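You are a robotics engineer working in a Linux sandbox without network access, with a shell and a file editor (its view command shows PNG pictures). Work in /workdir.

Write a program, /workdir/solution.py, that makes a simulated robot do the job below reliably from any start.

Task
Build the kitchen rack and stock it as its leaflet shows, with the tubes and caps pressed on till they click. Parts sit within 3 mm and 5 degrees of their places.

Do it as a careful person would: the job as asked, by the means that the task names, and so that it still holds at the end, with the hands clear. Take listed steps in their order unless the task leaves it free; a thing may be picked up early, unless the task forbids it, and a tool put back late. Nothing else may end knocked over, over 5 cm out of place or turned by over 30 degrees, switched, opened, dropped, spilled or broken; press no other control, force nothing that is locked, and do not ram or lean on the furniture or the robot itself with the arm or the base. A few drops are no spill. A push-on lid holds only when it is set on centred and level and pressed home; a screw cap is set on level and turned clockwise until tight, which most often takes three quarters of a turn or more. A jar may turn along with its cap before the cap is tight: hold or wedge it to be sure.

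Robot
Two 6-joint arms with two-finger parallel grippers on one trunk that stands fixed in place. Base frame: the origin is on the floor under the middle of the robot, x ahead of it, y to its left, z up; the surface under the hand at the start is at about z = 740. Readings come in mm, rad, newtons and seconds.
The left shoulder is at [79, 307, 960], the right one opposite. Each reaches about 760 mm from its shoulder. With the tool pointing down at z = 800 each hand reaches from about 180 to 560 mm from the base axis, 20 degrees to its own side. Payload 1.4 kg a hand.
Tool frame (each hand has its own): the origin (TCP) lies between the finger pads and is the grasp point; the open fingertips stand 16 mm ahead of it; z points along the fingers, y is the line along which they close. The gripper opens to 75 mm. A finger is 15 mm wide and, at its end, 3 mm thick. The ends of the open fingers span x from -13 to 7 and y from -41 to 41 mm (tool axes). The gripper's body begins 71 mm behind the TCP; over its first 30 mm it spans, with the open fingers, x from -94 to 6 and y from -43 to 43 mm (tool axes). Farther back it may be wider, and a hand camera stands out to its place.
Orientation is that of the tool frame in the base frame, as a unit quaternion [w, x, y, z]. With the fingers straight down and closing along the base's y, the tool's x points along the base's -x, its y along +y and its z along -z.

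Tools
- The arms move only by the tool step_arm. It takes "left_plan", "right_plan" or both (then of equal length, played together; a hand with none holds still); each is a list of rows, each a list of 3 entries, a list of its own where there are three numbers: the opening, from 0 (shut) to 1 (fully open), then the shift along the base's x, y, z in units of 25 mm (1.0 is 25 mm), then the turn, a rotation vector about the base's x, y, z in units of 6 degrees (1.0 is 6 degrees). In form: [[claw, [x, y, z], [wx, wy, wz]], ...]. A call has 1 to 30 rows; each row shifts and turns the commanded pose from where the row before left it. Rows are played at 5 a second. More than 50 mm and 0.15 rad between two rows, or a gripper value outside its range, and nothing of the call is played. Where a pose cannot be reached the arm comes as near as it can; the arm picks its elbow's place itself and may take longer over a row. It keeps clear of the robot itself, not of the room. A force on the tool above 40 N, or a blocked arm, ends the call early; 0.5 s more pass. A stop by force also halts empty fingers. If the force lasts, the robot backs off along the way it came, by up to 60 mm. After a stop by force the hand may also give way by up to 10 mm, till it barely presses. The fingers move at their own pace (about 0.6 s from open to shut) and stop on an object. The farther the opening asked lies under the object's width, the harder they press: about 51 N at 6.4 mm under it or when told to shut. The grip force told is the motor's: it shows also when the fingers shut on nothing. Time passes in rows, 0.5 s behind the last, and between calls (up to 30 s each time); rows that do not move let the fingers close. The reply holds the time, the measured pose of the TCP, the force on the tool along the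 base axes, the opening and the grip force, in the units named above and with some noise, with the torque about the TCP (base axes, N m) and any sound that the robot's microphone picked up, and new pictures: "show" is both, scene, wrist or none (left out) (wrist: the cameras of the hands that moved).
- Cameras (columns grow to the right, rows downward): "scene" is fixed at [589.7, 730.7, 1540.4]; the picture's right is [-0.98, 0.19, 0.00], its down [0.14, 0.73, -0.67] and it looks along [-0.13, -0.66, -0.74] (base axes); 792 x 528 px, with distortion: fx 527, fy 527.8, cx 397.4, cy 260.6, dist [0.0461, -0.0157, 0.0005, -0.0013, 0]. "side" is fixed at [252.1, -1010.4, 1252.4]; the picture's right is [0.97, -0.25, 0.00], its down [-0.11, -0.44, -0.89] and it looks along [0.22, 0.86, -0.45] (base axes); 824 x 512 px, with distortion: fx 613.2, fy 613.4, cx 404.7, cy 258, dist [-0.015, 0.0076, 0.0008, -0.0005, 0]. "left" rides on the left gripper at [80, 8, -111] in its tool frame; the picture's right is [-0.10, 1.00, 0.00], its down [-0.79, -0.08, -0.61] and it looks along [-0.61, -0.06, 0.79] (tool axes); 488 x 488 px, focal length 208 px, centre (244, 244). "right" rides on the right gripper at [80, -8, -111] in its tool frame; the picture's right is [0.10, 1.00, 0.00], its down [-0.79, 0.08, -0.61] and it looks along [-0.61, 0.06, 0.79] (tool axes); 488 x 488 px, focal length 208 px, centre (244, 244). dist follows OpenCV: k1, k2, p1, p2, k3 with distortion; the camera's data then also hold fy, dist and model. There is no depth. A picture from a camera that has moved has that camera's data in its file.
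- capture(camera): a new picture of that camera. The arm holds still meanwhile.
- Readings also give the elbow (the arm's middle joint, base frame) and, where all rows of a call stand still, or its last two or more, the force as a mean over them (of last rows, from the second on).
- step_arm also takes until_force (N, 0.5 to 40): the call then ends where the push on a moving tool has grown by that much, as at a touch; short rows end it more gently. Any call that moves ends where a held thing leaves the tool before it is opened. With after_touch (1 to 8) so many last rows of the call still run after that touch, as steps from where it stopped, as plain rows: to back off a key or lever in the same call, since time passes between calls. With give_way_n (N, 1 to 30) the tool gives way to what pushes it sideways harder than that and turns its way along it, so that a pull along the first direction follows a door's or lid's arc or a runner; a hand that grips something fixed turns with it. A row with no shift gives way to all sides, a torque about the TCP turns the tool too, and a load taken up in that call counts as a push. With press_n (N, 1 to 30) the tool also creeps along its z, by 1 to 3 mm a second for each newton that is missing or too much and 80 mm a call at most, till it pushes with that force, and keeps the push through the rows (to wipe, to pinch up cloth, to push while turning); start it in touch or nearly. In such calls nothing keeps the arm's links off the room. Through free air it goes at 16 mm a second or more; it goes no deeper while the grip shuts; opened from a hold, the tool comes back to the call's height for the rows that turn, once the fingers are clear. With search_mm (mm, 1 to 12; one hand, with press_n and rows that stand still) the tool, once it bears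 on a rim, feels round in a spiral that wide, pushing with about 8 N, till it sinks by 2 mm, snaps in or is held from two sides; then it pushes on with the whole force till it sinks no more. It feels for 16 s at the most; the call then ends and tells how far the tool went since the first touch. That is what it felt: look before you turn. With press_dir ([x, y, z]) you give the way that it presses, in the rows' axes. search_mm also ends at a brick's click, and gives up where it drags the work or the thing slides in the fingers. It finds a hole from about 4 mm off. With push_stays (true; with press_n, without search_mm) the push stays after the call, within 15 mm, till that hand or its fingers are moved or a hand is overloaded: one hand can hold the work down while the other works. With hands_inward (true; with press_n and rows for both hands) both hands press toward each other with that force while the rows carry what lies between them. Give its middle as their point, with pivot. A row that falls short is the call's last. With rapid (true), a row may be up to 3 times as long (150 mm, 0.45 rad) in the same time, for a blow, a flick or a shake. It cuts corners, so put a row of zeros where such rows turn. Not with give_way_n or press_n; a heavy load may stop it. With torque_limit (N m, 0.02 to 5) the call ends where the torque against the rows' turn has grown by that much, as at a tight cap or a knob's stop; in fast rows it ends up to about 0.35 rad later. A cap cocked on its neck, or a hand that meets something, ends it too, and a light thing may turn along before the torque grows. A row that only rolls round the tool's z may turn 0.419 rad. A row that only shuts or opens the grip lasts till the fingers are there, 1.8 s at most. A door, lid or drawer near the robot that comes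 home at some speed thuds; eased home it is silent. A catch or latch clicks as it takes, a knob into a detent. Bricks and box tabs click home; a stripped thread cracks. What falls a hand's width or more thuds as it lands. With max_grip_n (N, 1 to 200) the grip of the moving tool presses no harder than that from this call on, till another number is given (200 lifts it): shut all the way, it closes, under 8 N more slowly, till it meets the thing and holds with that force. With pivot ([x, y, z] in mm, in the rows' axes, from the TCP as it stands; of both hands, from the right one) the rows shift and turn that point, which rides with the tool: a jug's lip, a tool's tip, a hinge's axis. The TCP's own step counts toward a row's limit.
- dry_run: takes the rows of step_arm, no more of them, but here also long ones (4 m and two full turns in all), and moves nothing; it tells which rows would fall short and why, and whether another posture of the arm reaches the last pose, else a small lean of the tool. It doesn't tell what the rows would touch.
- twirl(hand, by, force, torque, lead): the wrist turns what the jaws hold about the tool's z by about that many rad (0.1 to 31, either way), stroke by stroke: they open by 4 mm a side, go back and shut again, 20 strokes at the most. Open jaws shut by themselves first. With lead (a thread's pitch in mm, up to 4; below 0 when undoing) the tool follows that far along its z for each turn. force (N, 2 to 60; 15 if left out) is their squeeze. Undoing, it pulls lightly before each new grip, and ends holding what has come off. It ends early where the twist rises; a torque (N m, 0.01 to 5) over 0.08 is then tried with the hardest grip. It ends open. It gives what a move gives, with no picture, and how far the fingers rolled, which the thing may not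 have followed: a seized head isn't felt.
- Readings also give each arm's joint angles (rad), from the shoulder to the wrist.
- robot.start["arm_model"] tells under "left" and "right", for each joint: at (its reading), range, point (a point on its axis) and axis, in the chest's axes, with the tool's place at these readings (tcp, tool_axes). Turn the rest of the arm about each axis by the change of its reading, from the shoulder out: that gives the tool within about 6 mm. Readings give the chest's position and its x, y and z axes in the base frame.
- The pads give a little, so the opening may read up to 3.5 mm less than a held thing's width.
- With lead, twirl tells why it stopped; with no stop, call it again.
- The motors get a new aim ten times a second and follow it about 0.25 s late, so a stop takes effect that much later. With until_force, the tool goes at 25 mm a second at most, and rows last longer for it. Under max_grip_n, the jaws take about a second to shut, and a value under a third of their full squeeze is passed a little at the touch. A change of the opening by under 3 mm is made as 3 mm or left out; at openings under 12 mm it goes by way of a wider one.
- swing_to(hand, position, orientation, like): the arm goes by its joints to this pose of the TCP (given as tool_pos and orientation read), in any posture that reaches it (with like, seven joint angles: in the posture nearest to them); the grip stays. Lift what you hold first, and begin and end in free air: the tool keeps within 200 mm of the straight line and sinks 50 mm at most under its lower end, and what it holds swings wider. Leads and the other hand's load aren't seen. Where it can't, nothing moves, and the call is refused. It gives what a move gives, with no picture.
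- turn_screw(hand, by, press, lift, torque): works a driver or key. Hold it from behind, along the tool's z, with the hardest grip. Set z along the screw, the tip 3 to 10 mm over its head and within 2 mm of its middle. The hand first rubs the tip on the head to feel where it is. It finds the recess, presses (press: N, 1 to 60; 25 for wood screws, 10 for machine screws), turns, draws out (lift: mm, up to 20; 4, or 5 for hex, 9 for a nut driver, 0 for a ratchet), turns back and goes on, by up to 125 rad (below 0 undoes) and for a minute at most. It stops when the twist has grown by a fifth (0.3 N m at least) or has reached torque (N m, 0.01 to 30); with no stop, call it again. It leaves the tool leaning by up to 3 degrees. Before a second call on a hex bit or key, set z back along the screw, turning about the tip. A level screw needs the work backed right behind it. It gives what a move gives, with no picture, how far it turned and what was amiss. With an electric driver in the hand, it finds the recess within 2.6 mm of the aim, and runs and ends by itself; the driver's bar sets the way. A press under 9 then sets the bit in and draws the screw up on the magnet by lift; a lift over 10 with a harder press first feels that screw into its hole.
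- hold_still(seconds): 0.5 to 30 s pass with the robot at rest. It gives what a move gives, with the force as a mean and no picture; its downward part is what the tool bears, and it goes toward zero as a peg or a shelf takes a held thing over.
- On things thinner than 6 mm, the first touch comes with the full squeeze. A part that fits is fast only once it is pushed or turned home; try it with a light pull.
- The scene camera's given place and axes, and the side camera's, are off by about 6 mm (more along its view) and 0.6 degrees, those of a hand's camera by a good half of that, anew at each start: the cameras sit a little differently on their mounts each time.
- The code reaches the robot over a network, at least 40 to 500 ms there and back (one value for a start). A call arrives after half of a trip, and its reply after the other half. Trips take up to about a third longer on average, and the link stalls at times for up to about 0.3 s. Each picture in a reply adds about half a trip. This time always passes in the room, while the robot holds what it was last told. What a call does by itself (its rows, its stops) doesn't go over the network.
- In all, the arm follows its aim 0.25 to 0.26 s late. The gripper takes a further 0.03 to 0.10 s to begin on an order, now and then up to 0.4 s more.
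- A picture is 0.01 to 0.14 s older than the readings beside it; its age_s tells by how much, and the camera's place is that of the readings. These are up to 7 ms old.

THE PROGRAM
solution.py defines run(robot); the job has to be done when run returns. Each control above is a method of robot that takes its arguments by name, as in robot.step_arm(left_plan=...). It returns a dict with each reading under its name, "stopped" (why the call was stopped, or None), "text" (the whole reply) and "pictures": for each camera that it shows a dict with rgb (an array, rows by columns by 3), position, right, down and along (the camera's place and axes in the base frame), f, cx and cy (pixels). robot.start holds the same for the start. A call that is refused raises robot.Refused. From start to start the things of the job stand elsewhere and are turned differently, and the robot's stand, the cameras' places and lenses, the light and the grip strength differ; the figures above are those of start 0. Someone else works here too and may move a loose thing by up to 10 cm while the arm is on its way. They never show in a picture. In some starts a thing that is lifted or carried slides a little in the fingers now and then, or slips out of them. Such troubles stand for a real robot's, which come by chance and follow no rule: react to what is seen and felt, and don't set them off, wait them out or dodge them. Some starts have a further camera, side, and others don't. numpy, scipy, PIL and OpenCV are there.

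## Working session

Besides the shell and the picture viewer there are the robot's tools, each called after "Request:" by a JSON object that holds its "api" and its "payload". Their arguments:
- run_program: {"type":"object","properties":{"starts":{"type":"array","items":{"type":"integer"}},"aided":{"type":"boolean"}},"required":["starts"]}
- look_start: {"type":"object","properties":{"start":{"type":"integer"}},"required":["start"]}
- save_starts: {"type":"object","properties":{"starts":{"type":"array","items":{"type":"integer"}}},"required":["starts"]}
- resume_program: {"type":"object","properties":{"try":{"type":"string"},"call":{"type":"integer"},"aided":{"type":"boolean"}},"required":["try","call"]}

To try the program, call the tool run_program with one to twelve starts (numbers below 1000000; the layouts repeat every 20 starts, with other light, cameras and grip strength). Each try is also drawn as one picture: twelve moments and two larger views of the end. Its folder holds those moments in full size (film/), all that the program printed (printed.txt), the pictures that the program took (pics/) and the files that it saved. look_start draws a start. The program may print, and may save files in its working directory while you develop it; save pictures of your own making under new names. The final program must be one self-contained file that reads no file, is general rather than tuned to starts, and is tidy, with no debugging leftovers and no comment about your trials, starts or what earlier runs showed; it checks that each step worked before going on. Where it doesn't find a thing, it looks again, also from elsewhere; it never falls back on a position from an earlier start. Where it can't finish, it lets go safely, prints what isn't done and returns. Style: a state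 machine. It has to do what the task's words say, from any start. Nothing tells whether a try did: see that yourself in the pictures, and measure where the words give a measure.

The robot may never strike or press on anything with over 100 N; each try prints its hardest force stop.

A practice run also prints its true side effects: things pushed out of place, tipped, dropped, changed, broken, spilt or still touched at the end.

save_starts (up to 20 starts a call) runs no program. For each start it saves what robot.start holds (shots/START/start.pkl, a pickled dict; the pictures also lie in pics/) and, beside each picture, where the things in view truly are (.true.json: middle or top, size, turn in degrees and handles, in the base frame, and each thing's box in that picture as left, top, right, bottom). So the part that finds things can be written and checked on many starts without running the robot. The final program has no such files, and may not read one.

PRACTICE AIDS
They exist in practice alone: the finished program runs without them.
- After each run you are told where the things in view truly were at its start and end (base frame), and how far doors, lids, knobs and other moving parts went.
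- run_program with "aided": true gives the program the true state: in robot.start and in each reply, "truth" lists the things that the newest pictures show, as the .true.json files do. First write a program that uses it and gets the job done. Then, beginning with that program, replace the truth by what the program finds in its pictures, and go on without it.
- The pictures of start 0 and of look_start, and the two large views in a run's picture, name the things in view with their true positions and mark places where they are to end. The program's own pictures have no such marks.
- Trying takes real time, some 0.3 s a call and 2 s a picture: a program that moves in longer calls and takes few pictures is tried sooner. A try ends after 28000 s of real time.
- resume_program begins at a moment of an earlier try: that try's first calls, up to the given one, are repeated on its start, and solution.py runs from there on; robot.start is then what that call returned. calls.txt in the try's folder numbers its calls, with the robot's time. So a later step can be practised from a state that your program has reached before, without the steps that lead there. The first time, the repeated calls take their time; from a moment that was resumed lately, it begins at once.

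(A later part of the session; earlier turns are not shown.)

```bash
cd /workdir; cat src/p4_arm.py src/p5_space.py
```

```text
# ---------------------------------------------------------------- arms

class Arm:
    """One arm: its readings, its command, and the model of how the true pose departs from them."""

    def __init__(self, belief, name, readings):
        self.belief, self.name, self.side = belief, name, 1 if name == "left" else -1
        self.offsets = belief.add(np.array([1, 1, 1, 2, 2, 2]) * DEG, np.array([0, 0.4, 0, 0, 0, 0]) * DEG)
        self.waves = belief.add(np.full(12, 0.5 * DEG))
        self.backlash = belief.add(np.full(6, 0.08 * DEG), 0.08 * DEG)
        self.footing = belief.add(spread(6, 4, 0.6, 0.3), np.array([0, 0, 0, 0, -0.6 * DEG, 0]))
        self.rest = belief.add(self.REST)
        self.berth = shift(250, 470 * self.side, 1040) @ aimed(42 * DEG * self.side, 0)
        self.q, self.lag, self.held, self.opening = None, np.zeros(6), None, -1
        self.fingers = Thing(belief, "fingers", None, frame(), spread(0.1, 0.1, 0.05, 0.05), self)
        self.read(readings)
        self.command, self.claw = self.reading, min(1.0, self.opening / FULL_OPENING)
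        right, along = np.array([-0.0977 * self.side, 0.9952, 0]), np.array([-0.61, -0.0597 * self.side, 0.7902])
        mount = frame(Rotation.from_matrix(np.c_[right, np.cross(along, right), along]).as_matrix(), (80.6, 8 * self.side, -110.6))
        self.camera = Thing(belief, name, None, mount, spread(2.5, 3.5, 0.4, 0.4), self)

    REST = spread(0.9, 0.9, 0.3, 0.3)

    def read(self, readings):
        w, x, y, z = readings[self.name + "_orientation"]
        self.reading = frame(Rotation.from_quat([x, y, z, w]).as_matrix(), readings[self.name + "_tool_pos"])
        self.force = np.array(readings.get(self.name + "_mean force", readings[self.name + "_ft_force"]), float)
        opening = readings[self.name + "_gripper_width"]
        if abs(opening - self.opening) > 0.25:
            self.opening, self.fingers.shape = opening, hand_shape(opening)
        q = joints_for(self.side, self.reading)[0]
        if self.q is not None and np.abs(q - self.q).max() > 0.0015:
            self.lag = np.clip(self.lag + (q - self.q) / (0.15 * DEG), -1, 1)
            keep = np.exp(-norm(q - self.q) / 0.8 - 0.04)
            belief = self.belief
            belief.x[self.rest] *= keep
            belief.P[self.rest] *= keep
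            belief.P[:, self.rest] *= keep
            belief.loosen(self.rest, self.REST * np.sqrt(1 - keep ** 2))
        self.q = q

    def joint_errors(self, q):
        x = self.belief.x
        return x[self.offsets] + x[self.waves][:6] * np.sin(q) + x[self.waves][6:] * np.cos(q) - x[self.backlash] * self.lag

    @property
    def foot(self):
        origin = shift(60, 300 * self.side, 920)
        return origin @ nudge(self.belief.x[self.footing]) @ inverse(origin)

    @property
    def links(self):
        return [self.foot @ T for T in link_frames(self.side, self.q + self.joint_errors(self.q))]

    @property
    def pose(self):
        """Where the tool truly is."""
        return self.tool_at(self.q)

    def tool_at(self, q):
        return self.foot @ link_frames(self.side, q + self.joint_errors(q))[-1] @ nudge(self.belief.x[self.rest])

    def jacobian(self):
        belief, signs = self.belief, (-self.side, 1, 1, 1, self.side, self.side)
        axes = np.array([s * adjoint(T)[:, 3 + k] for T, k, s in zip(self.links, (2, 1, 1, 1, 0, 2), signs)]).T
        J = belief.columns(self.offsets, axes)
        J[:, self.waves] = np.c_[axes * np.sin(self.q), axes * np.cos(self.q)]
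        J[:, self.backlash] = -axes * self.lag
        J[:, self.footing] = adjoint(shift(60, 300 * self.side, 920))
        J[:, self.rest] = adjoint(self.pose)
        return J

    def joints(self, tool):
        """Joint readings at which the tool truly has these poses, and the slack left there."""
        q, slack = joints_for(self.side, inverse(self.foot) @ tool @ inverse(nudge(self.belief.x[self.rest])))
        q = q - self.joint_errors(q - self.joint_errors(q))
        return q, np.minimum(slack, 200 * np.minimum(q - JOINT_LOW, JOINT_HIGH - q).min(-1))

    def reading_for(self, tool):
        return link_frames(self.side, self.joints(tool)[0])[-1]

    def balls(self, q, opening, load=None):
        """Places and radii of balls that fill the hand, the forearm and a load (shape, pose in the hand)."""
        hand = hand_balls(self.side, opening)
        if load is not None:
            hand = np.vstack([hand, np.c_[apply(load[1], load[0].balls[:, :3]), load[0].balls[:, 3]]])
        links = link_frames(self.side, q + self.joint_errors(q))
        places = [apply(self.tool_at(q), hand[:, :3]), apply(links[2], FOREARM_BALLS[:, :3]), apply(links[3], WRIST_BALLS[:, :3])]
        return np.concatenate(places, -2), np.r_[hand[:, 3], FOREARM_BALLS[:, 3], WRIST_BALLS[:, 3]]

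    @property
    def load(self):
        return None if self.held is None else (self.held.shape, self.held.local)


# ---------------------------------------------------------------- free space

ROBOT_STAND = Shape([block((-167, 167), (-430, 430), (790, 1010))], STEEL,
                    blocks=[(0, 0, 167, 430, 0, 790, 858), (60, 300, 55, 55, 55, 858, 1010)])
UNSEEN_TOP = TABLE_Z + 300


def on_grid(grid, places):
    """The values of a grid over the table, under these places."""
    at = (places[..., :2] - TABLE_GRID[0, 0, :2]) / GRID_STEP
    return map_coordinates(grid, np.moveaxis(at, -1, 0), order=1, mode="nearest")


class Space:
    """What an arm has to keep clear of: a floor, solids given as (shape, pose), the other arm's balls,
    and what may stand where the table was not seen, given as a grid of distances."""

    def __init__(self, solids, other_arm=None, to_unseen=None, floor=TABLE_Z):
        self.solids = [(shape, inverse(pose)) for shape, pose in solids]
        self.other, self.to_unseen, self.floor = other_arm, to_unseen, floor

    def gaps(self, places, radii, table=True, within=40.0):
        """Each ball's distance from the nearest obstacle, where that is under the given reach."""
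        flat = places.reshape(-1, 3)
        size = np.broadcast_to(radii, places.shape[:-1]).ravel()
        nearest = flat[:, 2] - self.floor if table else np.full(len(flat), np.inf)
        low, high = flat.min(0) - within - size.max(), flat.max(0) + within + size.max()
        for shape, to_shape in self.solids:
            centre = -to_shape[:3, 3] @ to_shape[:3, :3]
            if norm(centre - np.clip(centre, low, high)) < shape.radius:
                local = flat @ to_shape[:3, :3].T + to_shape[:3, 3]
                near = np.flatnonzero(np.maximum(shape.low - local, local - shape.high).max(1) < within + size)
                nearest[near] = np.minimum(nearest[near], shape.distance(local[near]))
        if self.to_unseen is not None:
            nearest = np.minimum(nearest, outside(on_grid(self.to_unseen, flat), flat[:, 2] - UNSEEN_TOP))
        if self.other is not None:
            centres, sizes = self.other
            far, which = cKDTree(centres).query(flat, 3, distance_upper_bound=within + 110)
            nearest = np.minimum(nearest, (far - np.append(sizes, 0)[which]).min(1) - 15)
        return np.minimum(nearest - size, within).reshape(places.shape[:-1])


def joint_path(a, b, step):
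    """Joint angles from a to b, about step mm of the hand's way apart."""
    n = int(joint_distance(a, b) / step) + 2
    return a + np.linspace(0, 1, n)[:, None] * (b - a)


def joint_distance(a, b):
    return norm((a - b) * (550, 450, 380, 220, 200, 130))


def find_route(arm, goal, space, room):
    """Joint angles to pass from where the arm is to the goal, with this much room but at the ends; or None."""
    rng = np.random.default_rng(room)
    nodes = [arm.q, goal]
    for end in (arm.q, goal):
        tool = arm.tool_at(end)
        inward = -unit((tool[:3, 3] - (60, 300 * arm.side, 0)) * (1, 1, 0))
        steps = [Z * up + inward * back for up, back in ((40, 0), (90, 20), (150, 50), (220, 110), (50, 70), (110, 140))]
        q, slack = arm.joints(moved(tool[None], np.array(steps + [-80 * tool[:3, 2]])))
        nodes += list(q[slack > 3])
    for _ in range(24):
        high = arm.q + rng.uniform(-0.2, 1.2, 6) * (goal - arm.q)
        high[1:3] = rng.uniform(-0.1, 0.8), rng.uniform(1.5, 2.2)
        high[3] = rng.uniform(-0.1, 0.1) + (arm.q[1:4].sum() + goal[1:4].sum()) / 2 - high[1:3].sum()
        nodes.append(np.clip(high, JOINT_LOW + 0.05, JOINT_HIGH - 0.05))
    nodes = np.array(nodes)
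    opening = max(arm.opening, arm.claw * FULL_OPENING)
    at_ends = space.gaps(*arm.balls(nodes[:2], opening, arm.load))
    upright = arm.held is not None and arm.held.shape.radius > 80

    def free(a, b):
        path = joint_path(nodes[a], nodes[b], 14)
        way = np.array([joint_distance(path, end) for end in nodes[:2]])
        need = np.minimum((at_ends[:, None] - 2 + room / 250 * way[..., None]).min(0), room)
        leans = upright and (arm.tool_at(path) @ arm.held.local)[:, 2, 2].min() < np.cos(40 * DEG)
        return not leans and (space.gaps(*arm.balls(path, opening, arm.load)) > need).all()

    cost, checked = joint_distance(nodes[:, None], nodes) + 60, set()
    for _ in range(300):
        length, before = dijkstra(cost, False, 1, return_predecessors=True)
        if length[0] > 1e5:
            break
        way = [0]
        while way[-1] != 1:
            way.append(before[way[-1]])
        for leg in zip(way, way[1:]):
            if leg not in checked and not free(*leg):
                cost[leg] = cost[leg[::-1]] = 1e6
                break
            checked.add(leg)
        else:
            return nodes[way]
    return None
```

```bash
cd /workdir; cat src/p6_cell.py src/p6z_scout.py
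```

```text
# ---------------------------------------------------------------- moving and looking

class Trouble(Exception):
    """A step did not go as planned; the state machine looks again and retries."""


class Cell:
    """The robot with all it knows of the table."""

    def __init__(self, robot):
        self.robot, self.belief = robot, Belief()
        self.arms = [Arm(self.belief, name, robot.start) for name in ("left", "right")]
        self.parts, self.table_colours, self.sounds = [], {}, []
        self.to_unseen, self.floor = None, TABLE_Z

    def other(self, arm):
        return self.arms[arm is self.arms[0]]

    def space(self, arm=None, without=(), more=()):
        """Obstacles; those for a moving arm include the other one as it stands."""
        solids = [(p.shape, p.pose) for p in self.parts if p not in without and (arm is None or p is not arm.held)]
        other = arm and self.other(arm)
        return Space([*solids, *more, (ROBOT_STAND, frame())], other and other.balls(other.q, other.opening), self.to_unseen, self.floor)

    def play(self, arm, commands=(), claw=None, hold=0, show="none", **options):
        """Sends commanded poses as rows of steps, and takes in the readings."""
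        arm.claw = arm.claw if claw is None else float(np.clip(claw / FULL_OPENING, 0, 1))
        poses = [arm.command]
        for pose in commands:
            way = twist_of(inverse(poses[-1]) @ pose)
            poses += list(blend(poses[-1], pose, int(max(norm(way[:3]) / 48, norm(way[3:]) / 0.145)) + 1))
        rows = [[arm.claw, ((b - a)[:3, 3] / 25).tolist(), (twist_of(b @ inverse(a))[3:] / (6 * DEG)).tolist()]
                for a, b in zip(poses, poses[1:] + poses[-1:] * hold)] if len(poses) > 1 else [[arm.claw, [0] * 3, [0] * 3]] * hold
        for first in range(0, len(rows), 30):
            last = first + 30 >= len(rows)
            reply = self.robot.step_arm(**{arm.name + "_plan": rows[first:first + 30]}, show=show if last else "none", **options)
            for each in self.arms:
                each.read(reply)
            self.sounds.append(str(reply.get("heard", "")))
            if reply["stopped"]:
                break
        arm.command = arm.reading if reply["stopped"] else poses[-1]
        return reply

    def glide(self, arm, pose, step=15.0, **options):
        """A straight move; the command keeps the lead that it has on the soft joints."""
        goal = arm.reading_for(pose)
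        goal = frame(goal[:3, :3] @ arm.reading[:3, :3].T @ arm.command[:3, :3], (goal - arm.reading + arm.command)[:3, 3])
        way = twist_of(inverse(arm.command) @ goal)
        n = int(max(norm(way[:3]), 200 * norm(way[3:])) / step) + 1
        ends = np.r_[8 * np.arange(1, n), 8 * n - np.array([3, 1, 0] if n > 1 else [0])] - 1
        return self.play(arm, blend(arm.command, goal, 8 * n)[ends], **options)

    def settle(self, arm, pose, tolerance=1.0, tries=4):
        """Small corrections in free air, until the hand is at the pose."""
        for _ in range(tries):
            miss = twist_of(inverse(arm.pose) @ pose)
            if np.hypot(norm(miss[:3]), 50 * norm(miss[3:])) < tolerance:
                break
            self.glide(arm, pose, hold=1)

    def travel(self, arm, pose, claw=None):
        """A long move by a free way."""
        if claw is not None:
            arm.claw = claw / FULL_OPENING
        routes = (find_route(arm, arm.joints(pose)[0], self.space(arm), room) for room in (30, 20, 12, 6))
        route = next((route for route in routes if route is not None), None)
        if route is None:
            raise Trouble(f"no free way for the {arm.name} arm")
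        path = np.vstack([joint_path(a, b, 2)[1:] for a, b in zip(route, route[1:])])
        tools = link_frames(arm.side, np.vstack([arm.q, path]))[-1]
        turn = norm(np.diff(tools[:, :3, :3], axis=0).reshape(-1, 9)) / 2 ** 0.5
        way = np.cumsum(np.maximum(norm(np.diff(tools[:, :3, 3], axis=0)), turn * 340))
        top, stops = 38.0 if arm.held is None else 28.0, [way[-1]]
        while stops[-1] > 0:
            stops.append(stops[-1] - min(top, 4 + 0.7 * (way[-1] - stops[-1]), 10 + 0.5 * stops[-1]))
        rows = np.unique(np.minimum(np.searchsorted(way, stops[:-1]), len(path) - 1))
        if self.play(arm, tools[1:][rows])["stopped"]:
            raise Trouble(f"the {arm.name} arm was stopped on its way")

    def picture(self, reply, camera):
        picture = Picture(reply["pictures"][camera.kind], camera, self.table_colours.get(camera.kind))
        self.table_colours[camera.kind] = picture.table_colour
        return picture

    def screens(self, thing):
        """Whatever may hide the thing."""
        others = [p for p in self.parts if norm(p.place - thing.place) < 420] + [arm.fingers for arm in self.arms]
        return [(p.shape, p.pose) for p in others if p is not thing]

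    def measure(self, picture, thing, least=0.5):
        """Fits a thing to a picture and takes the result in if it is good."""
        fit = Fit(picture, thing, self.screens(thing))
        fit.good = fit.count > 0 and fit.quality > least and fit.surprise < 6
        if fit.good:
            fit.accept()
        return fit

    def look(self, arm, hold=2):
        return self.picture(self.play(arm, hold=hold, show="wrist"), arm.camera)

    def idle(self, arm):
        """Whether the arm is parked."""
        return norm(arm.pose[:3, 3] - arm.berth[:3, 3]) < 40

    def park(self, arm):
        """Takes an arm up and out of the other's way."""
        if not self.idle(arm):
            self.travel(arm, arm.berth)

    def view(self, arm, target, distance, toward):
        """Takes a picture of a place from well above the table, looking as nearly along the given way as the arm can."""
        azimuth, tilt, roll = np.mgrid[0:360:30, 0:61:10, 0:360:30].reshape(3, -1) * DEG
        sight = frame(p=target) @ aimed(azimuth, tilt) @ spin(2, roll)
        tools = sight @ shift(z=-distance) @ spin(0, -22 * DEG) @ inverse(arm.camera.local)
        q, slack = arm.joints(tools)
        cost = angle_between(sight[:, :3, 2], toward) / DEG + joint_distance(q, arm.q) / 40 + 12 * np.abs(q[:, 5])
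        order = [i for i in np.argsort(cost) if slack[i] > 15 and tools[i, 2, 3] > TABLE_Z + 120][:150]
        if order:
            self.park(self.other(arm))
            places, radii = arm.balls(q[order], FULL_OPENING, arm.load)
            free = (self.space(arm).gaps(places, radii) > 25).all(1) & (places[..., 2] - radii > TABLE_Z + 95).all(1)
            if free.any():
                self.travel(arm, tools[order[free.argmax()]], FULL_OPENING if arm.held is None else None)
                return self.look(arm)
        raise Trouble(f"the {arm.name} arm can't look there")
# ---------------------------------------------------------------- keeping track of the parts

STOCK = {"base": 1, "orange shelf": 1, "pink box": 1, "blue box": 1, "yellow box": 1, "beige shelf": 1,
         "cap": 4, "long tube": 4, "short tube": 4}
UNKNOWN = (300, 60)
OVERVIEWS = [(300, 380, 20, 10), (480, 380, 25, 22), (500, 230, -20, 25), (320, 180, -15, 8)]


def least_quality(kind):
    """Tubes mirror the table, so that some of their edges never show."""
    return 0.36 if family(kind) == "tube" else 0.5


class Part(Thing):
    """A part of the job, with the evidence that it is there and, for a tube, that it is a long one."""

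    def __init__(self, belief, kind, pose):
        super().__init__(belief, kind, SHAPES[kind], pose, lying_doubt(kind, pose, *UNKNOWN))
        self.sightings, self.longness = 1, 0.0

    @property
    def sure(self):
        return self.sightings >= 2 and (family(self.kind) != "tube" or abs(self.longness) > 0.8)

    @property
    def middle(self):
        return apply(self.pose, self.shape.middle[None])[0]


class Scout(Cell):
    """Finds the parts on the table, and finds them again when they have moved."""

    def __init__(self, robot):
        super().__init__(robot)
        self.bare, self.last_seen, self.rng = np.zeros(TABLE_GRID.shape[:2]), [], np.random.default_rng(0)
        self.probe = Thing(self.belief, "probe", None, frame(), np.ones(6))
        for arm in self.arms:
            self.measure(self.picture(robot.start, arm.camera), arm.fingers)

    @property
    def loose(self):
        return [p for p in self.parts if p.parent is None]

    def lacking(self):
        return [kind for kind, n in STOCK.items() if sum(p.kind == kind and p.sure for p in self.parts) < n]

    def lose(self, part):
        self.parts.remove(part)
        self.last_seen.append(part.middle)

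    def colours(self, picture, kind, but=None):
        others = [p for p in self.parts if p is not but] + [arm.fingers for arm in self.arms]
        return Colours(picture, kind, picture.covered(others))

    def review(self, picture, part):
        """Checks a loose part against a picture: True if it is seen, False if it is gone, None if that can't be told."""
        if norm(part.place - picture.camera.place) > 650:
            return None
        fit = Fit(picture, part, self.screens(part))
        if fit.count == 0:
            return None
        colours = self.colours(picture, part.kind, part)
        verdict = colours.judge(picture.camera.pose @ fit.pose)
        if fit.quality > least_quality(part.kind) and fit.surprise < 6 and verdict.filled > 0.45:
            fit.accept()
            part.sightings = min(part.sightings + (verdict.in_view > 0.5), 3)
            if family(part.kind) == "tube" and verdict.in_view > 0.75:
                self.weigh_length(picture, part, colours)
            return True
        if verdict.in_view < 0.7:
            return None
        part.sightings -= 3 if verdict.filled < 0.35 else 1
        if part.sightings <= 0:
            self.lose(part)
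        return False

    def weigh_length(self, picture, tube, colours):
        vote, poses = colours.tube_lengths(tube.pose)
        tube.longness = np.clip(tube.longness + vote, -1.5, 1.5)
        kind = "long tube" if tube.longness > 0 else "short tube"
        if kind != tube.kind:
            tube.kind, tube.shape = kind, SHAPES[kind]
            tube.put(poses[kind], lying_doubt(kind, poses[kind], *UNKNOWN))
            self.first_fit(picture, tube).accept()

    def first_fit(self, picture, thing):
        return Fit(picture, thing, self.screens(thing), roughly_there=True)

    def discover(self, picture, kind, rest):
        """Takes up the parts of a kind that lie in this way in the picture and are not yet known."""
        colours, probe = self.colours(picture, kind), self.probe
        small = colours.shape.radius < 60
        for _, pose in colours.guesses(rest, 12 if small else 3):
            if self.space().gaps(apply(pose, colours.shape.middle[None]), 0, table=False)[0] < 6:
                continue
            vote = 0
            if family(kind) == "tube":
                vote, poses = colours.tube_lengths(pose)
                kind = "long tube" if vote > 0 else "short tube"
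                pose = poses[kind]
            probe.shape = SHAPES[kind]
            probe.put(pose, lying_doubt(kind, pose, *UNKNOWN))
            fit = self.first_fit(picture, probe)
            verdict = self.colours(picture, kind).judge(picture.camera.pose @ fit.pose)
            if small:
                found = fit.quality > (0.72 if kind == "cap" else 0.38) and verdict.filled > 0.55 and verdict.worst_border > 0.35
            else:
                found = fit.quality > 0.68 and verdict.worst_filled > 0.5
            if found and verdict.in_view > (0.75 if small else 0.55):
                part = Part(self.belief, kind, pose)
                part.longness = vote
                self.parts.append(part)
                self.first_fit(picture, part).accept()
                if not small:
                    break

    def scan(self, picture, odd=False):
        """Takes in all that a picture shows of the table; odd also looks for parts that have fallen over."""
        for part in sorted(self.loose, key=lambda p: (not p.sure, -p.shape.radius)):
            self.review(picture, part)
        picture.silhouettes.clear()
        for kind in dict.fromkeys(k.replace("long", "short") for k in self.lacking()):
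            for rest in ways_to_lie(kind)[:None if odd else 1]:
                self.discover(picture, kind, rest)
        local = apply(inverse(picture.camera.pose), TABLE_GRID)
        clear = picture.wood * ~picture.covered([arm.fingers for arm in self.arms])
        self.bare = np.maximum(self.bare, picture.lookup(clear, local) * (norm(local) < 800))

    def inspect(self, target, distance, lean, odd=False):
        """Scans a picture of a place, taken from a side that is chosen by chance."""
        toward = aimed(self.rng.uniform(0, 2 * np.pi), lean * DEG)[:3, 2]
        for arm in sorted(self.arms, key=lambda arm: -arm.side * (target[1] + self.rng.normal() * 50)):
            with contextlib.suppress(Trouble):
                return self.scan(self.view(arm, target, distance, toward), odd)

    def overview(self):
        """Scans the whole table from above."""
        for arm, (x, y, azimuth, tilt) in itertools.product(self.arms, OVERVIEWS):
            with contextlib.suppress(Trouble):
                self.park(self.other(arm))
                self.travel(arm, shift(x, y * arm.side, 1005) @ aimed(azimuth * arm.side * DEG, tilt * DEG))
                self.scan(self.look(arm))

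    def survey(self):
        """Looks again, and from elsewhere, until every part is known for sure."""
        places = [np.array([x, y, TABLE_Z]) for y in (420, 150, -420, -150) for x in (360, 620)]
        asked = collections.Counter()
        for attempt in range(30):
            lacking = [family(kind) for kind in self.lacking()]
            if not lacking:
                break
            unsure = [p for p in self.loose if not p.sure and family(p.kind) in lacking and asked[p] < 3]
            if unsure:
                asked[unsure[0]] += 1
                self.inspect(unsure[0].middle, 290, 20)
            elif self.last_seen and asked[None] < 3:
                asked[None] += 1
                self.inspect(self.last_seen[-1] * (1, 1, 0) + Z * TABLE_Z, 330, 20, odd=True)
            else:
                asked["table"] += 1
                self.inspect(places[asked["table"] % len(places)] + self.rng.normal(size=3) * (40, 60, 0), 330, 20, odd=True)
        self.last_seen.clear()
        for part in self.loose:
            if not part.sure and part.kind not in self.lacking():
                self.parts.remove(part)

    def map_table(self):
        """Works out how far each place is from where the table has not been seen, and from where something may stand."""
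        covered = Space([(p.shape, p.pose) for p in self.parts]).gaps(TABLE_GRID + 14 * Z, 0, table=False) < 12
        self.bare = np.maximum(self.bare, covered)
        doubtful = cv2.morphologyEx(cv2.medianBlur(np.uint8(self.bare < 0.6), 5), cv2.MORPH_OPEN, np.ones((7, 7), np.uint8)) > 0
        self.to_edge = distance_transform_edt(~doubtful) * GRID_STEP
        far = doubtful & ((TABLE_GRID[..., 0] > 600) | (np.abs(TABLE_GRID[..., 1]) > 680))
        self.to_unseen = (distance_transform_edt(~far) - distance_transform_edt(far)) * GRID_STEP + 20
```

```bash
cd /workdir; cat src/p7_plan.py src/p7z_planner.py
```

```text
# ---------------------------------------------------------------- choosing grips

HOVER = 45.0

# The leaflet: each step's part, the tray that it goes on, and its places there.
STEPS = [("long tube", "base", PEGS + 60.5 * Z), ("blue box", "base", [TRAY_FLOOR * Z]), ("beige shelf", "base", [103 * Z]),
         ("short tube", "beige shelf", PEGS + 48 * Z), ("pink box", "beige shelf", [TRAY_FLOOR * Z]),
         ("orange shelf", "beige shelf", [78 * Z]), ("cap", "orange shelf", PEGS + TRAY_RIM * Z),
         ("yellow box", "orange shelf", [TRAY_FLOOR * Z])]


def rack_at(site):
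    """For each step, the poses that its parts have in a rack whose base has this pose."""
    poses = {"base": [site]}
    for kind, tray, places in STEPS:
        poses[kind] = [poses[tray][0] @ shift(*place) for place in places]
    return poses


def rack_before(site, kind):
    """The solids that stand while a part of this kind is fetched."""
    poses = rack_at(site)
    built = list(poses)[:list(poses).index(kind) + (STOCK[kind] > 1)]
    return [(SHAPES[k], pose) for k in built for pose in poses[k]]

HALF_TURN = spin(2, np.array([0, np.pi]))


def pinch(point, turn, down, reach):
    """The tool's pose with its pads on a point and its fingertips reach mm further down."""
    dx, _, dz = down @ turn[:3, :3]
    lowest = max(7 * dx, -4.7 * dx) + FINGERTIP * dz
    from_tip = (dx + FINGERTIP * dz - lowest + reach) / (dx / 4 + dz)
    return shift(*point) @ turn @ shift(from_tip / 4 - 1, 0, from_tip - FINGERTIP)


class Grips:
    """The ways to hold one kind of part, as poses of the tool in the part's axes, each with a cost."""

    def __init__(self, kind):
        shape, self.family = SHAPES[kind], family(kind)
        top, rows = shape.high[2], []
        if self.family == "tube":
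            self.width, self.opening = 2 * TUBE_RADIUS, 40.0
            for lean, at in itertools.product((-28, -22, -15, 0, 15, 30, 40, 48, 55), (0, top - 24, top - 14)):
                if lean < 10 or at == 0:
                    rows.append(((0, 0, at), aimed(0, (90 + lean) * DEG), X, 8.0, at / 30))
        elif self.family == "cap":
            self.width, self.opening = 2 * CAP_RADIUS, 42.0
            rows = [((0, 0, 12), aimed(0, lean * DEG), -Z, 9.0 - 3 * (lean > 50), abs(lean - 25) / 40)
                    for lean in (-10, 0, 10, 20, 30, 38, 44, 48, 52, 55)]
        elif self.family == "box":
            self.width, self.opening = BOX_WIDTH, FULL_OPENING
            for lean, at in itertools.product((-25, -12, 0, 12, 25, 35, 45, 52, 60), (0, -20, -45)):
                rows.append(((at, 0, top - 14), aimed(0, lean * DEG), -Z, 15.0, (at / 22) ** 2 + abs(lean) / 90))
        else:
            self.width, self.opening = TRAY_WALL, 20.0
            a, b = np.array(TRAY_HALF) - TRAY_WALL / 2
            for lean, side in itertools.product((-20, 0, 15, 30, 40, 48, 55), (1, -1)):
                turn = aimed(0, lean * DEG)
                rows += [((at, side * b, 13), turn, -Z, 7.0, (at / 30) ** 2) for at in (0, -25, -50)]
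                rows += [((side * a, at, 13), spin(2, np.pi / 2) @ turn, -Z, 7.0, 0.7 + (at / 25) ** 2) for at in (0, -20)]
        self.points = np.array([row[0] for row in rows], float)
        self.poses = np.array([pinch(*row[:4]) for row in rows])
        self.costs = np.array([row[4] for row in rows])

    def alike(self, mounted):
        """Turns that leave the part looking the same."""
        round_about = spin(2, np.arange(0, 360, 12) * DEG)
        if self.family == "tube":
            over = spin(0, np.array([0, np.pi]))
            return (over[:, None] @ round_about).reshape(-1, 4, 4) if mounted else over
        return round_about if self.family == "cap" else HALF_TURN

    def slants(self, picking):
        """Ways to meet the part, as (turn, opening, cost); a tube met out of square turns into line as the fingers shut."""
        found = [(frame(), self.opening, 0)]
        if self.family in ("tube", "cap"):
            found.append((frame(), self.width + 9, 2))
        if self.family == "tube" and picking:
            found += [(spin(0, s * a * DEG), opening, cost) for a, opening, cost in ((15, 55, 2), (30, 68, 4), (45, 75, 8)) for s in (1, -1)]
        return found

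    def tools(self, pose, slant, mounted=False):
        """The tool's poses for every symmetry and grip, with the part at the pose."""
        about = frame(p=self.points)
        return pose @ self.alike(mounted)[:, None] @ (about @ slant @ inverse(about) @ self.poses)


GRIPS = {kind: Grips(kind) for kind in SHAPES}


def hazard(arm, tools, opening, width, space, target):
    """How tight it is to lower the hand to each pose; infinite where it can't be done."""
    q, slack = arm.joints(tools)
    slack = np.minimum(slack, arm.joints(moved(tools, Z * HOVER * 0.7))[1] + 3)
    cost, able = np.full(slack.shape, np.inf), slack > 4
    if able.any():
        places, radii = arm.balls(q[able], opening)
        finger = np.arange(len(radii)) < 2 * len(FINGER_BALLS)
        tip = finger & (radii < 4)
        on_the_way = places + Z * np.array([0, 14, 28, HOVER])[:, None, None, None]
        shut = arm.balls(q[able], min(opening, width))[0]
        room = space.gaps(np.concatenate([on_the_way, shut[None]]), radii, table=False, within=22).min(0) + 6 * tip
        room = np.minimum(room, places[..., 2] - radii - TABLE_Z + np.where(tip, 20, 4 * finger)).min(1)
        own = target.gaps(places, radii, table=False, within=5)
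        fits = (own > np.where(finger, 0.5, 4)).all(1) & ((places[..., 2] - radii).min(1) > TABLE_Z + 0.8) & (room > 7)
        cost[able] = np.where(fits, 6 * (1 - np.minimum(room, 20) / 20) ** 2 + 5 * (1 - np.minimum(slack[able], 40) / 40) ** 2, np.inf)
    return cost


class Stance:
    """For each grip, an arm's best way to a part at a pose: its cost, and the tool's pose in the part's axes."""

    def __init__(self, arm, kind, pose, space, picking, mounted=False, wanted=slice(None)):
        grips = GRIPS[kind]
        self.arm, self.pose, n = arm, pose, len(grips.costs)
        self.cost, self.local, self.opening = np.full(n, np.inf), np.zeros((n, 4, 4)), np.zeros(n)
        target, which = Space([(SHAPES[kind], pose)]), np.arange(n)[wanted]
        for slant, opening, extra in grips.slants(picking):
            tools = grips.tools(pose, slant, mounted)
            worth = which[self.cost[which] > extra]
            cost = hazard(arm, tools[:, worth], opening, grips.width, space, target) + extra
            for column, g in enumerate(worth):
                best = cost[:, column].argmin()
                if cost[best, column] < self.cost[g]:
                    self.cost[g], self.local[g], self.opening[g] = cost[best, column], inverse(pose) @ tools[best, g], opening


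# ---------------------------------------------------------------- deciding what to move where

Move = collections.namedtuple("Move", "cost part arm grip hold opening goal tray place")
Tow = collections.namedtuple("Tow", "cost box arm hook way swept")
FINGERTIP_POINT = np.array([1, 0, FINGERTIP])
BOX_FRICTION_RADIUS = 94.0


def shoulder(arm):
    return np.array([60, 300 * arm.side, TABLE_Z])


def clearance(space, shape, poses, within=40.0):
    """How far a solid is from all else, at each of these poses."""
    return space.gaps(apply(poses, shape.balls[:, :3]), shape.balls[:, 3], table=False, within=within).min(-1)


def dragged(pose, point, step, count):
    """The poses of a box that is drawn along by one of its points."""
    poses, c2 = [], BOX_FRICTION_RADIUS ** 2
    for _ in range(count):
        p = (pose[:3, :3] @ point) * (1, 1, 0)
        v = (c2 * step + p * (p @ step)) / (c2 + p @ p)
        pose = frame(p=pose[:3, 3] + v) @ spin(2, np.cross(p, v)[2] / c2) @ frame(pose[:3, :3])
        poses.append(pose)
    return np.array(poses)


class Planner:
    """Works out the next move from where the parts are."""

    def __init__(self, cell):
        self.cell, self.site, self.failures = cell, None, collections.Counter()
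        self.slot_stances, self.checked = {}, {}

    def part(self, kind):
        return next(p for p in self.cell.parts if p.kind == kind)

    @property
    def stock(self):
        """The parts that are yet to go on the rack."""
        return [p for p in self.cell.loose if p.kind != "base" and p.sure]

    def open_places(self, kind, tray, places):
        taken = [p.local[:3, 3] for p in self.cell.parts if p.kind == kind and p.parent is not None]
        return [place for place in places if all(norm(place - t) > 30 for t in taken)]

    def next_step(self):
        return next((step for step in STEPS if self.open_places(*step)), None)

    def pickings(self, part, space=None, pose=None):
        space = space or self.cell.space(without=[part])
        return [Stance(arm, part.kind, part.pose if pose is None else pose, space, True) for arm in self.cell.arms]

    def join(self, part, picking, placing, tray=None, place=None):
        """The best move that takes a part and sets it down in one grip; what has failed before costs more."""
        grips = GRIPS[part.kind]
        cost = picking.cost + placing.cost + grips.costs + [3 * self.failures[part, picking.arm, g] for g in range(len(grips.costs))]
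        g = cost.argmin()
        return Move(cost[g] + self.failures[part, picking.arm] + self.cell.idle(picking.arm), part, picking.arm, g,
                    picking.local[g], picking.opening[g], placing.pose, tray, place)

    def choose_site(self):
        """A place that both arms reach well, with few parts on it and room behind it."""
        base = self.part("base")
        x, y, turn = np.meshgrid(np.arange(340, 481, 10), np.arange(-140, 141, 10), (-10, 0, 10, 80, 90, 100))
        sites = (shift(x, y) @ spin(2, turn * DEG) @ ways_to_lie("base")[0]).reshape(-1, 4, 4)
        back = apply(sites, PEGS)[..., 0].max(1) + 18
        sideways = np.abs(sites[:, 1, 3])
        cost = np.maximum(back - 470, 0) / 25 + np.maximum(sideways + 0.8 * back - 480, 0) / 20 + sideways / 150
        for part in self.stock:
            gap = (base.shape.distance(apply(inverse(sites) @ part.pose, part.shape.balls[:, :3])) - part.shape.balls[:, 3]).min(1)
            cost += np.interp(gap, (18, 22, 70), (2, 0.9, 0)) * (1 + 3 * (family(part.kind) == "shelf"))
        self.settle_on(sites[cost.argmin()])

    def settle_on(self, site):
        """Notes how the arms can reach each place in a rack that stands there."""
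        self.site, self.checked = site, {}
        for kind, poses in rack_at(site).items():
            others = [[s for s in rack_before(site, kind) if norm(s[1][:3, 3] - pose[:3, 3]) > 1] for pose in poses]
            self.slot_stances[kind] = [[Stance(arm, kind, pose, Space(solids + [(ROBOT_STAND, frame())]), False, STOCK[kind] > 1)
                                        for arm in self.cell.arms] for pose, solids in zip(poses, others)]

    def fetching_cost(self, part, pose):
        """How hard it will be to bring a part from this pose to its worst place, with the rack as high as it is by then."""
        order = [step[0] for step in STEPS]
        gone = [p for p in self.cell.parts if p is part or p not in self.stock or order.index(p.kind) <= order.index(part.kind)]
        pickings = self.pickings(part, self.cell.space(without=gone, more=rack_before(self.site, part.kind)), pose)
        return max(min((a.cost + b.cost + GRIPS[part.kind].costs).min() for a, b in zip(pickings, placings))
                   for placings in self.slot_stances[part.kind])

    def awkward(self):
        """The parts that have to be brought closer or into the open before the rack grows."""
        for part in self.stock:
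            if part not in self.checked or norm(self.checked[part][0] - part.place) > 8:
                self.checked[part] = part.place, self.fetching_cost(part, part.pose)
        return [p for p in self.stock if self.checked[p][1] > 14]

    def in_the_way(self, shape, poses, margin):
        """The loose parts that a solid at these poses would come close to."""
        return [p for p in self.stock if clearance(Space([(p.shape, p.pose)]), shape, poses).min() < margin]

    def put_aside(self, part, keep_free=()):
        """A move to a free spot from which the part can later be fetched; None if there is none."""
        cell, shape = self.cell, part.shape
        pickings = [p for p in self.pickings(part) if np.isfinite(p.cost).any()]
        space = cell.space(without=[part], more=[(SHAPES["base"], self.site), *keep_free])
        spots, options = TABLE_GRID[8:60:3, ::3].reshape(-1, 3), []
        spots = spots[on_grid(cell.to_edge, spots) > shape.radius + 35]
        for picking in pickings:
            away = spots - shoulder(picking.arm)
            near = (norm(away) > 250) & (norm(away) < 560) & (np.abs(heading(away)) < 65 * DEG)
            for turn in (0,) if part.kind == "cap" else (0, 35 * DEG, -35 * DEG, 90 * DEG):
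                poses = frame(p=spots[near] * (1, 1, 0)) @ spin(2, heading(away[near]) + turn) @ ways_to_lie(part.kind)[0]
                room = clearance(space, shape, poses, 80)
                from_rack = clearance(Space([(SHAPES["base"], self.site)]), shape, poses, 130)
                cost = ((80 - room) / 10 + (130 - from_rack) / 20 + np.maximum(norm(away[near]) - 430, 0) / 40 + 2 * abs(turn)
                        + norm(poses[:, :3, 3] - part.place) / 200 + picking.cost.min() + cell.idle(picking.arm))
                options += [(c, picking, pose) for c, r, pose in zip(cost, room, poses) if r > 18]
        tried, moves = [], []
        for cost, picking, pose in sorted(options, key=lambda option: option[0]):
            if len(tried) < 40 and len(moves) < 4 and all(norm((pose - t)[:3] * (40, 40, 40, 1)).sum() > 45 for t in tried):
                tried.append(pose)
                move = self.join(part, picking, Stance(picking.arm, part.kind, pose, cell.space(without=[part]), False))
                if np.isfinite(move.cost) and (later := self.fetching_cost(part, pose)) < 10:
                    moves.append(move._replace(cost=move.cost + cost + later))
        return min(moves, key=lambda move: move.cost, default=None)

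    def set_base(self):
        base = self.part("base")
        space = self.cell.space(without=[base])
        return min((self.join(base, picking, Stance(picking.arm, "base", self.site, space, False)) for picking in self.pickings(base)),
                   key=lambda move: move.cost)

    def mount(self):
        """The best move for the leaflet's next step, far places first."""
        kind, tray, places = self.next_step()
        tray, moves = self.part(tray), []
        parts = [p for p in self.stock if p.kind == kind]
        pickings = [self.pickings(p) for p in parts]
        for place in self.open_places(kind, tray, places):
            goal = tray.pose @ shift(*place)
            for i, arm in enumerate(self.cell.arms):
                placing = Stance(arm, kind, goal, self.cell.space(without=parts[:len(parts) == 1]), False, STOCK[kind] > 1)
                moves += [self.join(p, picking[i], placing, tray, place) for p, picking in zip(parts, pickings)]
        return min(moves, key=lambda move: move.cost - move.goal[0, 3] / 100 + 2 * self.failures[kind, tuple(move.place)])

    def tow(self, box):
        """A way to hook a box by its far edge and draw it to where it can be gripped; None if there is none."""
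        cell, tows = self.cell, []
        fixed = Space([(p.shape, p.pose) for p in cell.parts if p not in self.stock])
        out = np.sign(box.pose[0, 1])
        for arm, along in itertools.product(cell.arms, (-78, -60, -40, -20, 0, 20, 40, 60, 78)):
            edge = np.array([along, out * BOX_WIDTH / 2, box.shape.high[2]])
            at = apply(box.pose, edge[None])[0]
            azimuth = heading(at - shoulder(arm))
            tilt, roll = np.meshgrid((50, 54, 58, 62, 66, 70), (-90, 90))
            turns = (aimed(azimuth, tilt * DEG) @ spin(2, roll * DEG)).reshape(-1, 4, 4)
            past = spin(2, azimuth)[:3, 0] * 9 - Z * (1 + 9 / np.tan(tilt.ravel() * DEG))[:, None]
            hooks = frame(p=at + past) @ turns @ shift(*-FINGERTIP_POINT)
            q, slack = arm.joints(hooks)
            room = Space([(p.shape, p.pose) for p in cell.parts if p is not box]).gaps(*arm.balls(q, 0)).min(1)
            effort = np.where((slack > 2) & (room > 8), (tilt.ravel() - 50) / 4 + np.maximum(20 - slack, 0) / 4 + np.maximum(25 - room, 0) / 5, np.inf)
            if np.isinf(effort.min()):
                continue
            hook = hooks[effort.argmin()]
            for aside in (-30, -15, 0, 15, 30):
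                step = -10 * spin(2, azimuth + aside * DEG)[:3, 0]
                slant = angle_between(step, -out * box.pose[:3, 1])
                poses = dragged(box.pose, edge, step, 26)
                hand = arm.balls(arm.joints(moved(hook[None], step * np.arange(1, 27)[:, None]))[0], 0)
                free = np.logical_and.accumulate((clearance(fixed, box.shape, poses) > 12) & (fixed.gaps(*hand).min(1) > 8))
                reach = np.max([a.joints(poses[:, None, None] @ GRIPS[box.kind].tools(frame(), frame()))[1] for a in cell.arms], (0, 2, 3))
                good = np.flatnonzero(free & (reach > 35))
                if slant < 40 * DEG and len(good):
                    swept = poses[:good[0] + 1]
                    cost = effort.min() + len(swept) / 3 + abs(along) / 40 + (slant / DEG / 20) ** 2 + abs(aside) / 20
                    tows.append(Tow(cost + 4 * len(set(self.in_the_way(box.shape, swept, 14)) - {box}) + self.failures[box, arm, along],
                                    box, arm, inverse(box.pose) @ hook, step * len(swept), swept))
        return min(tows, key=lambda tow: tow.cost, default=None)
```

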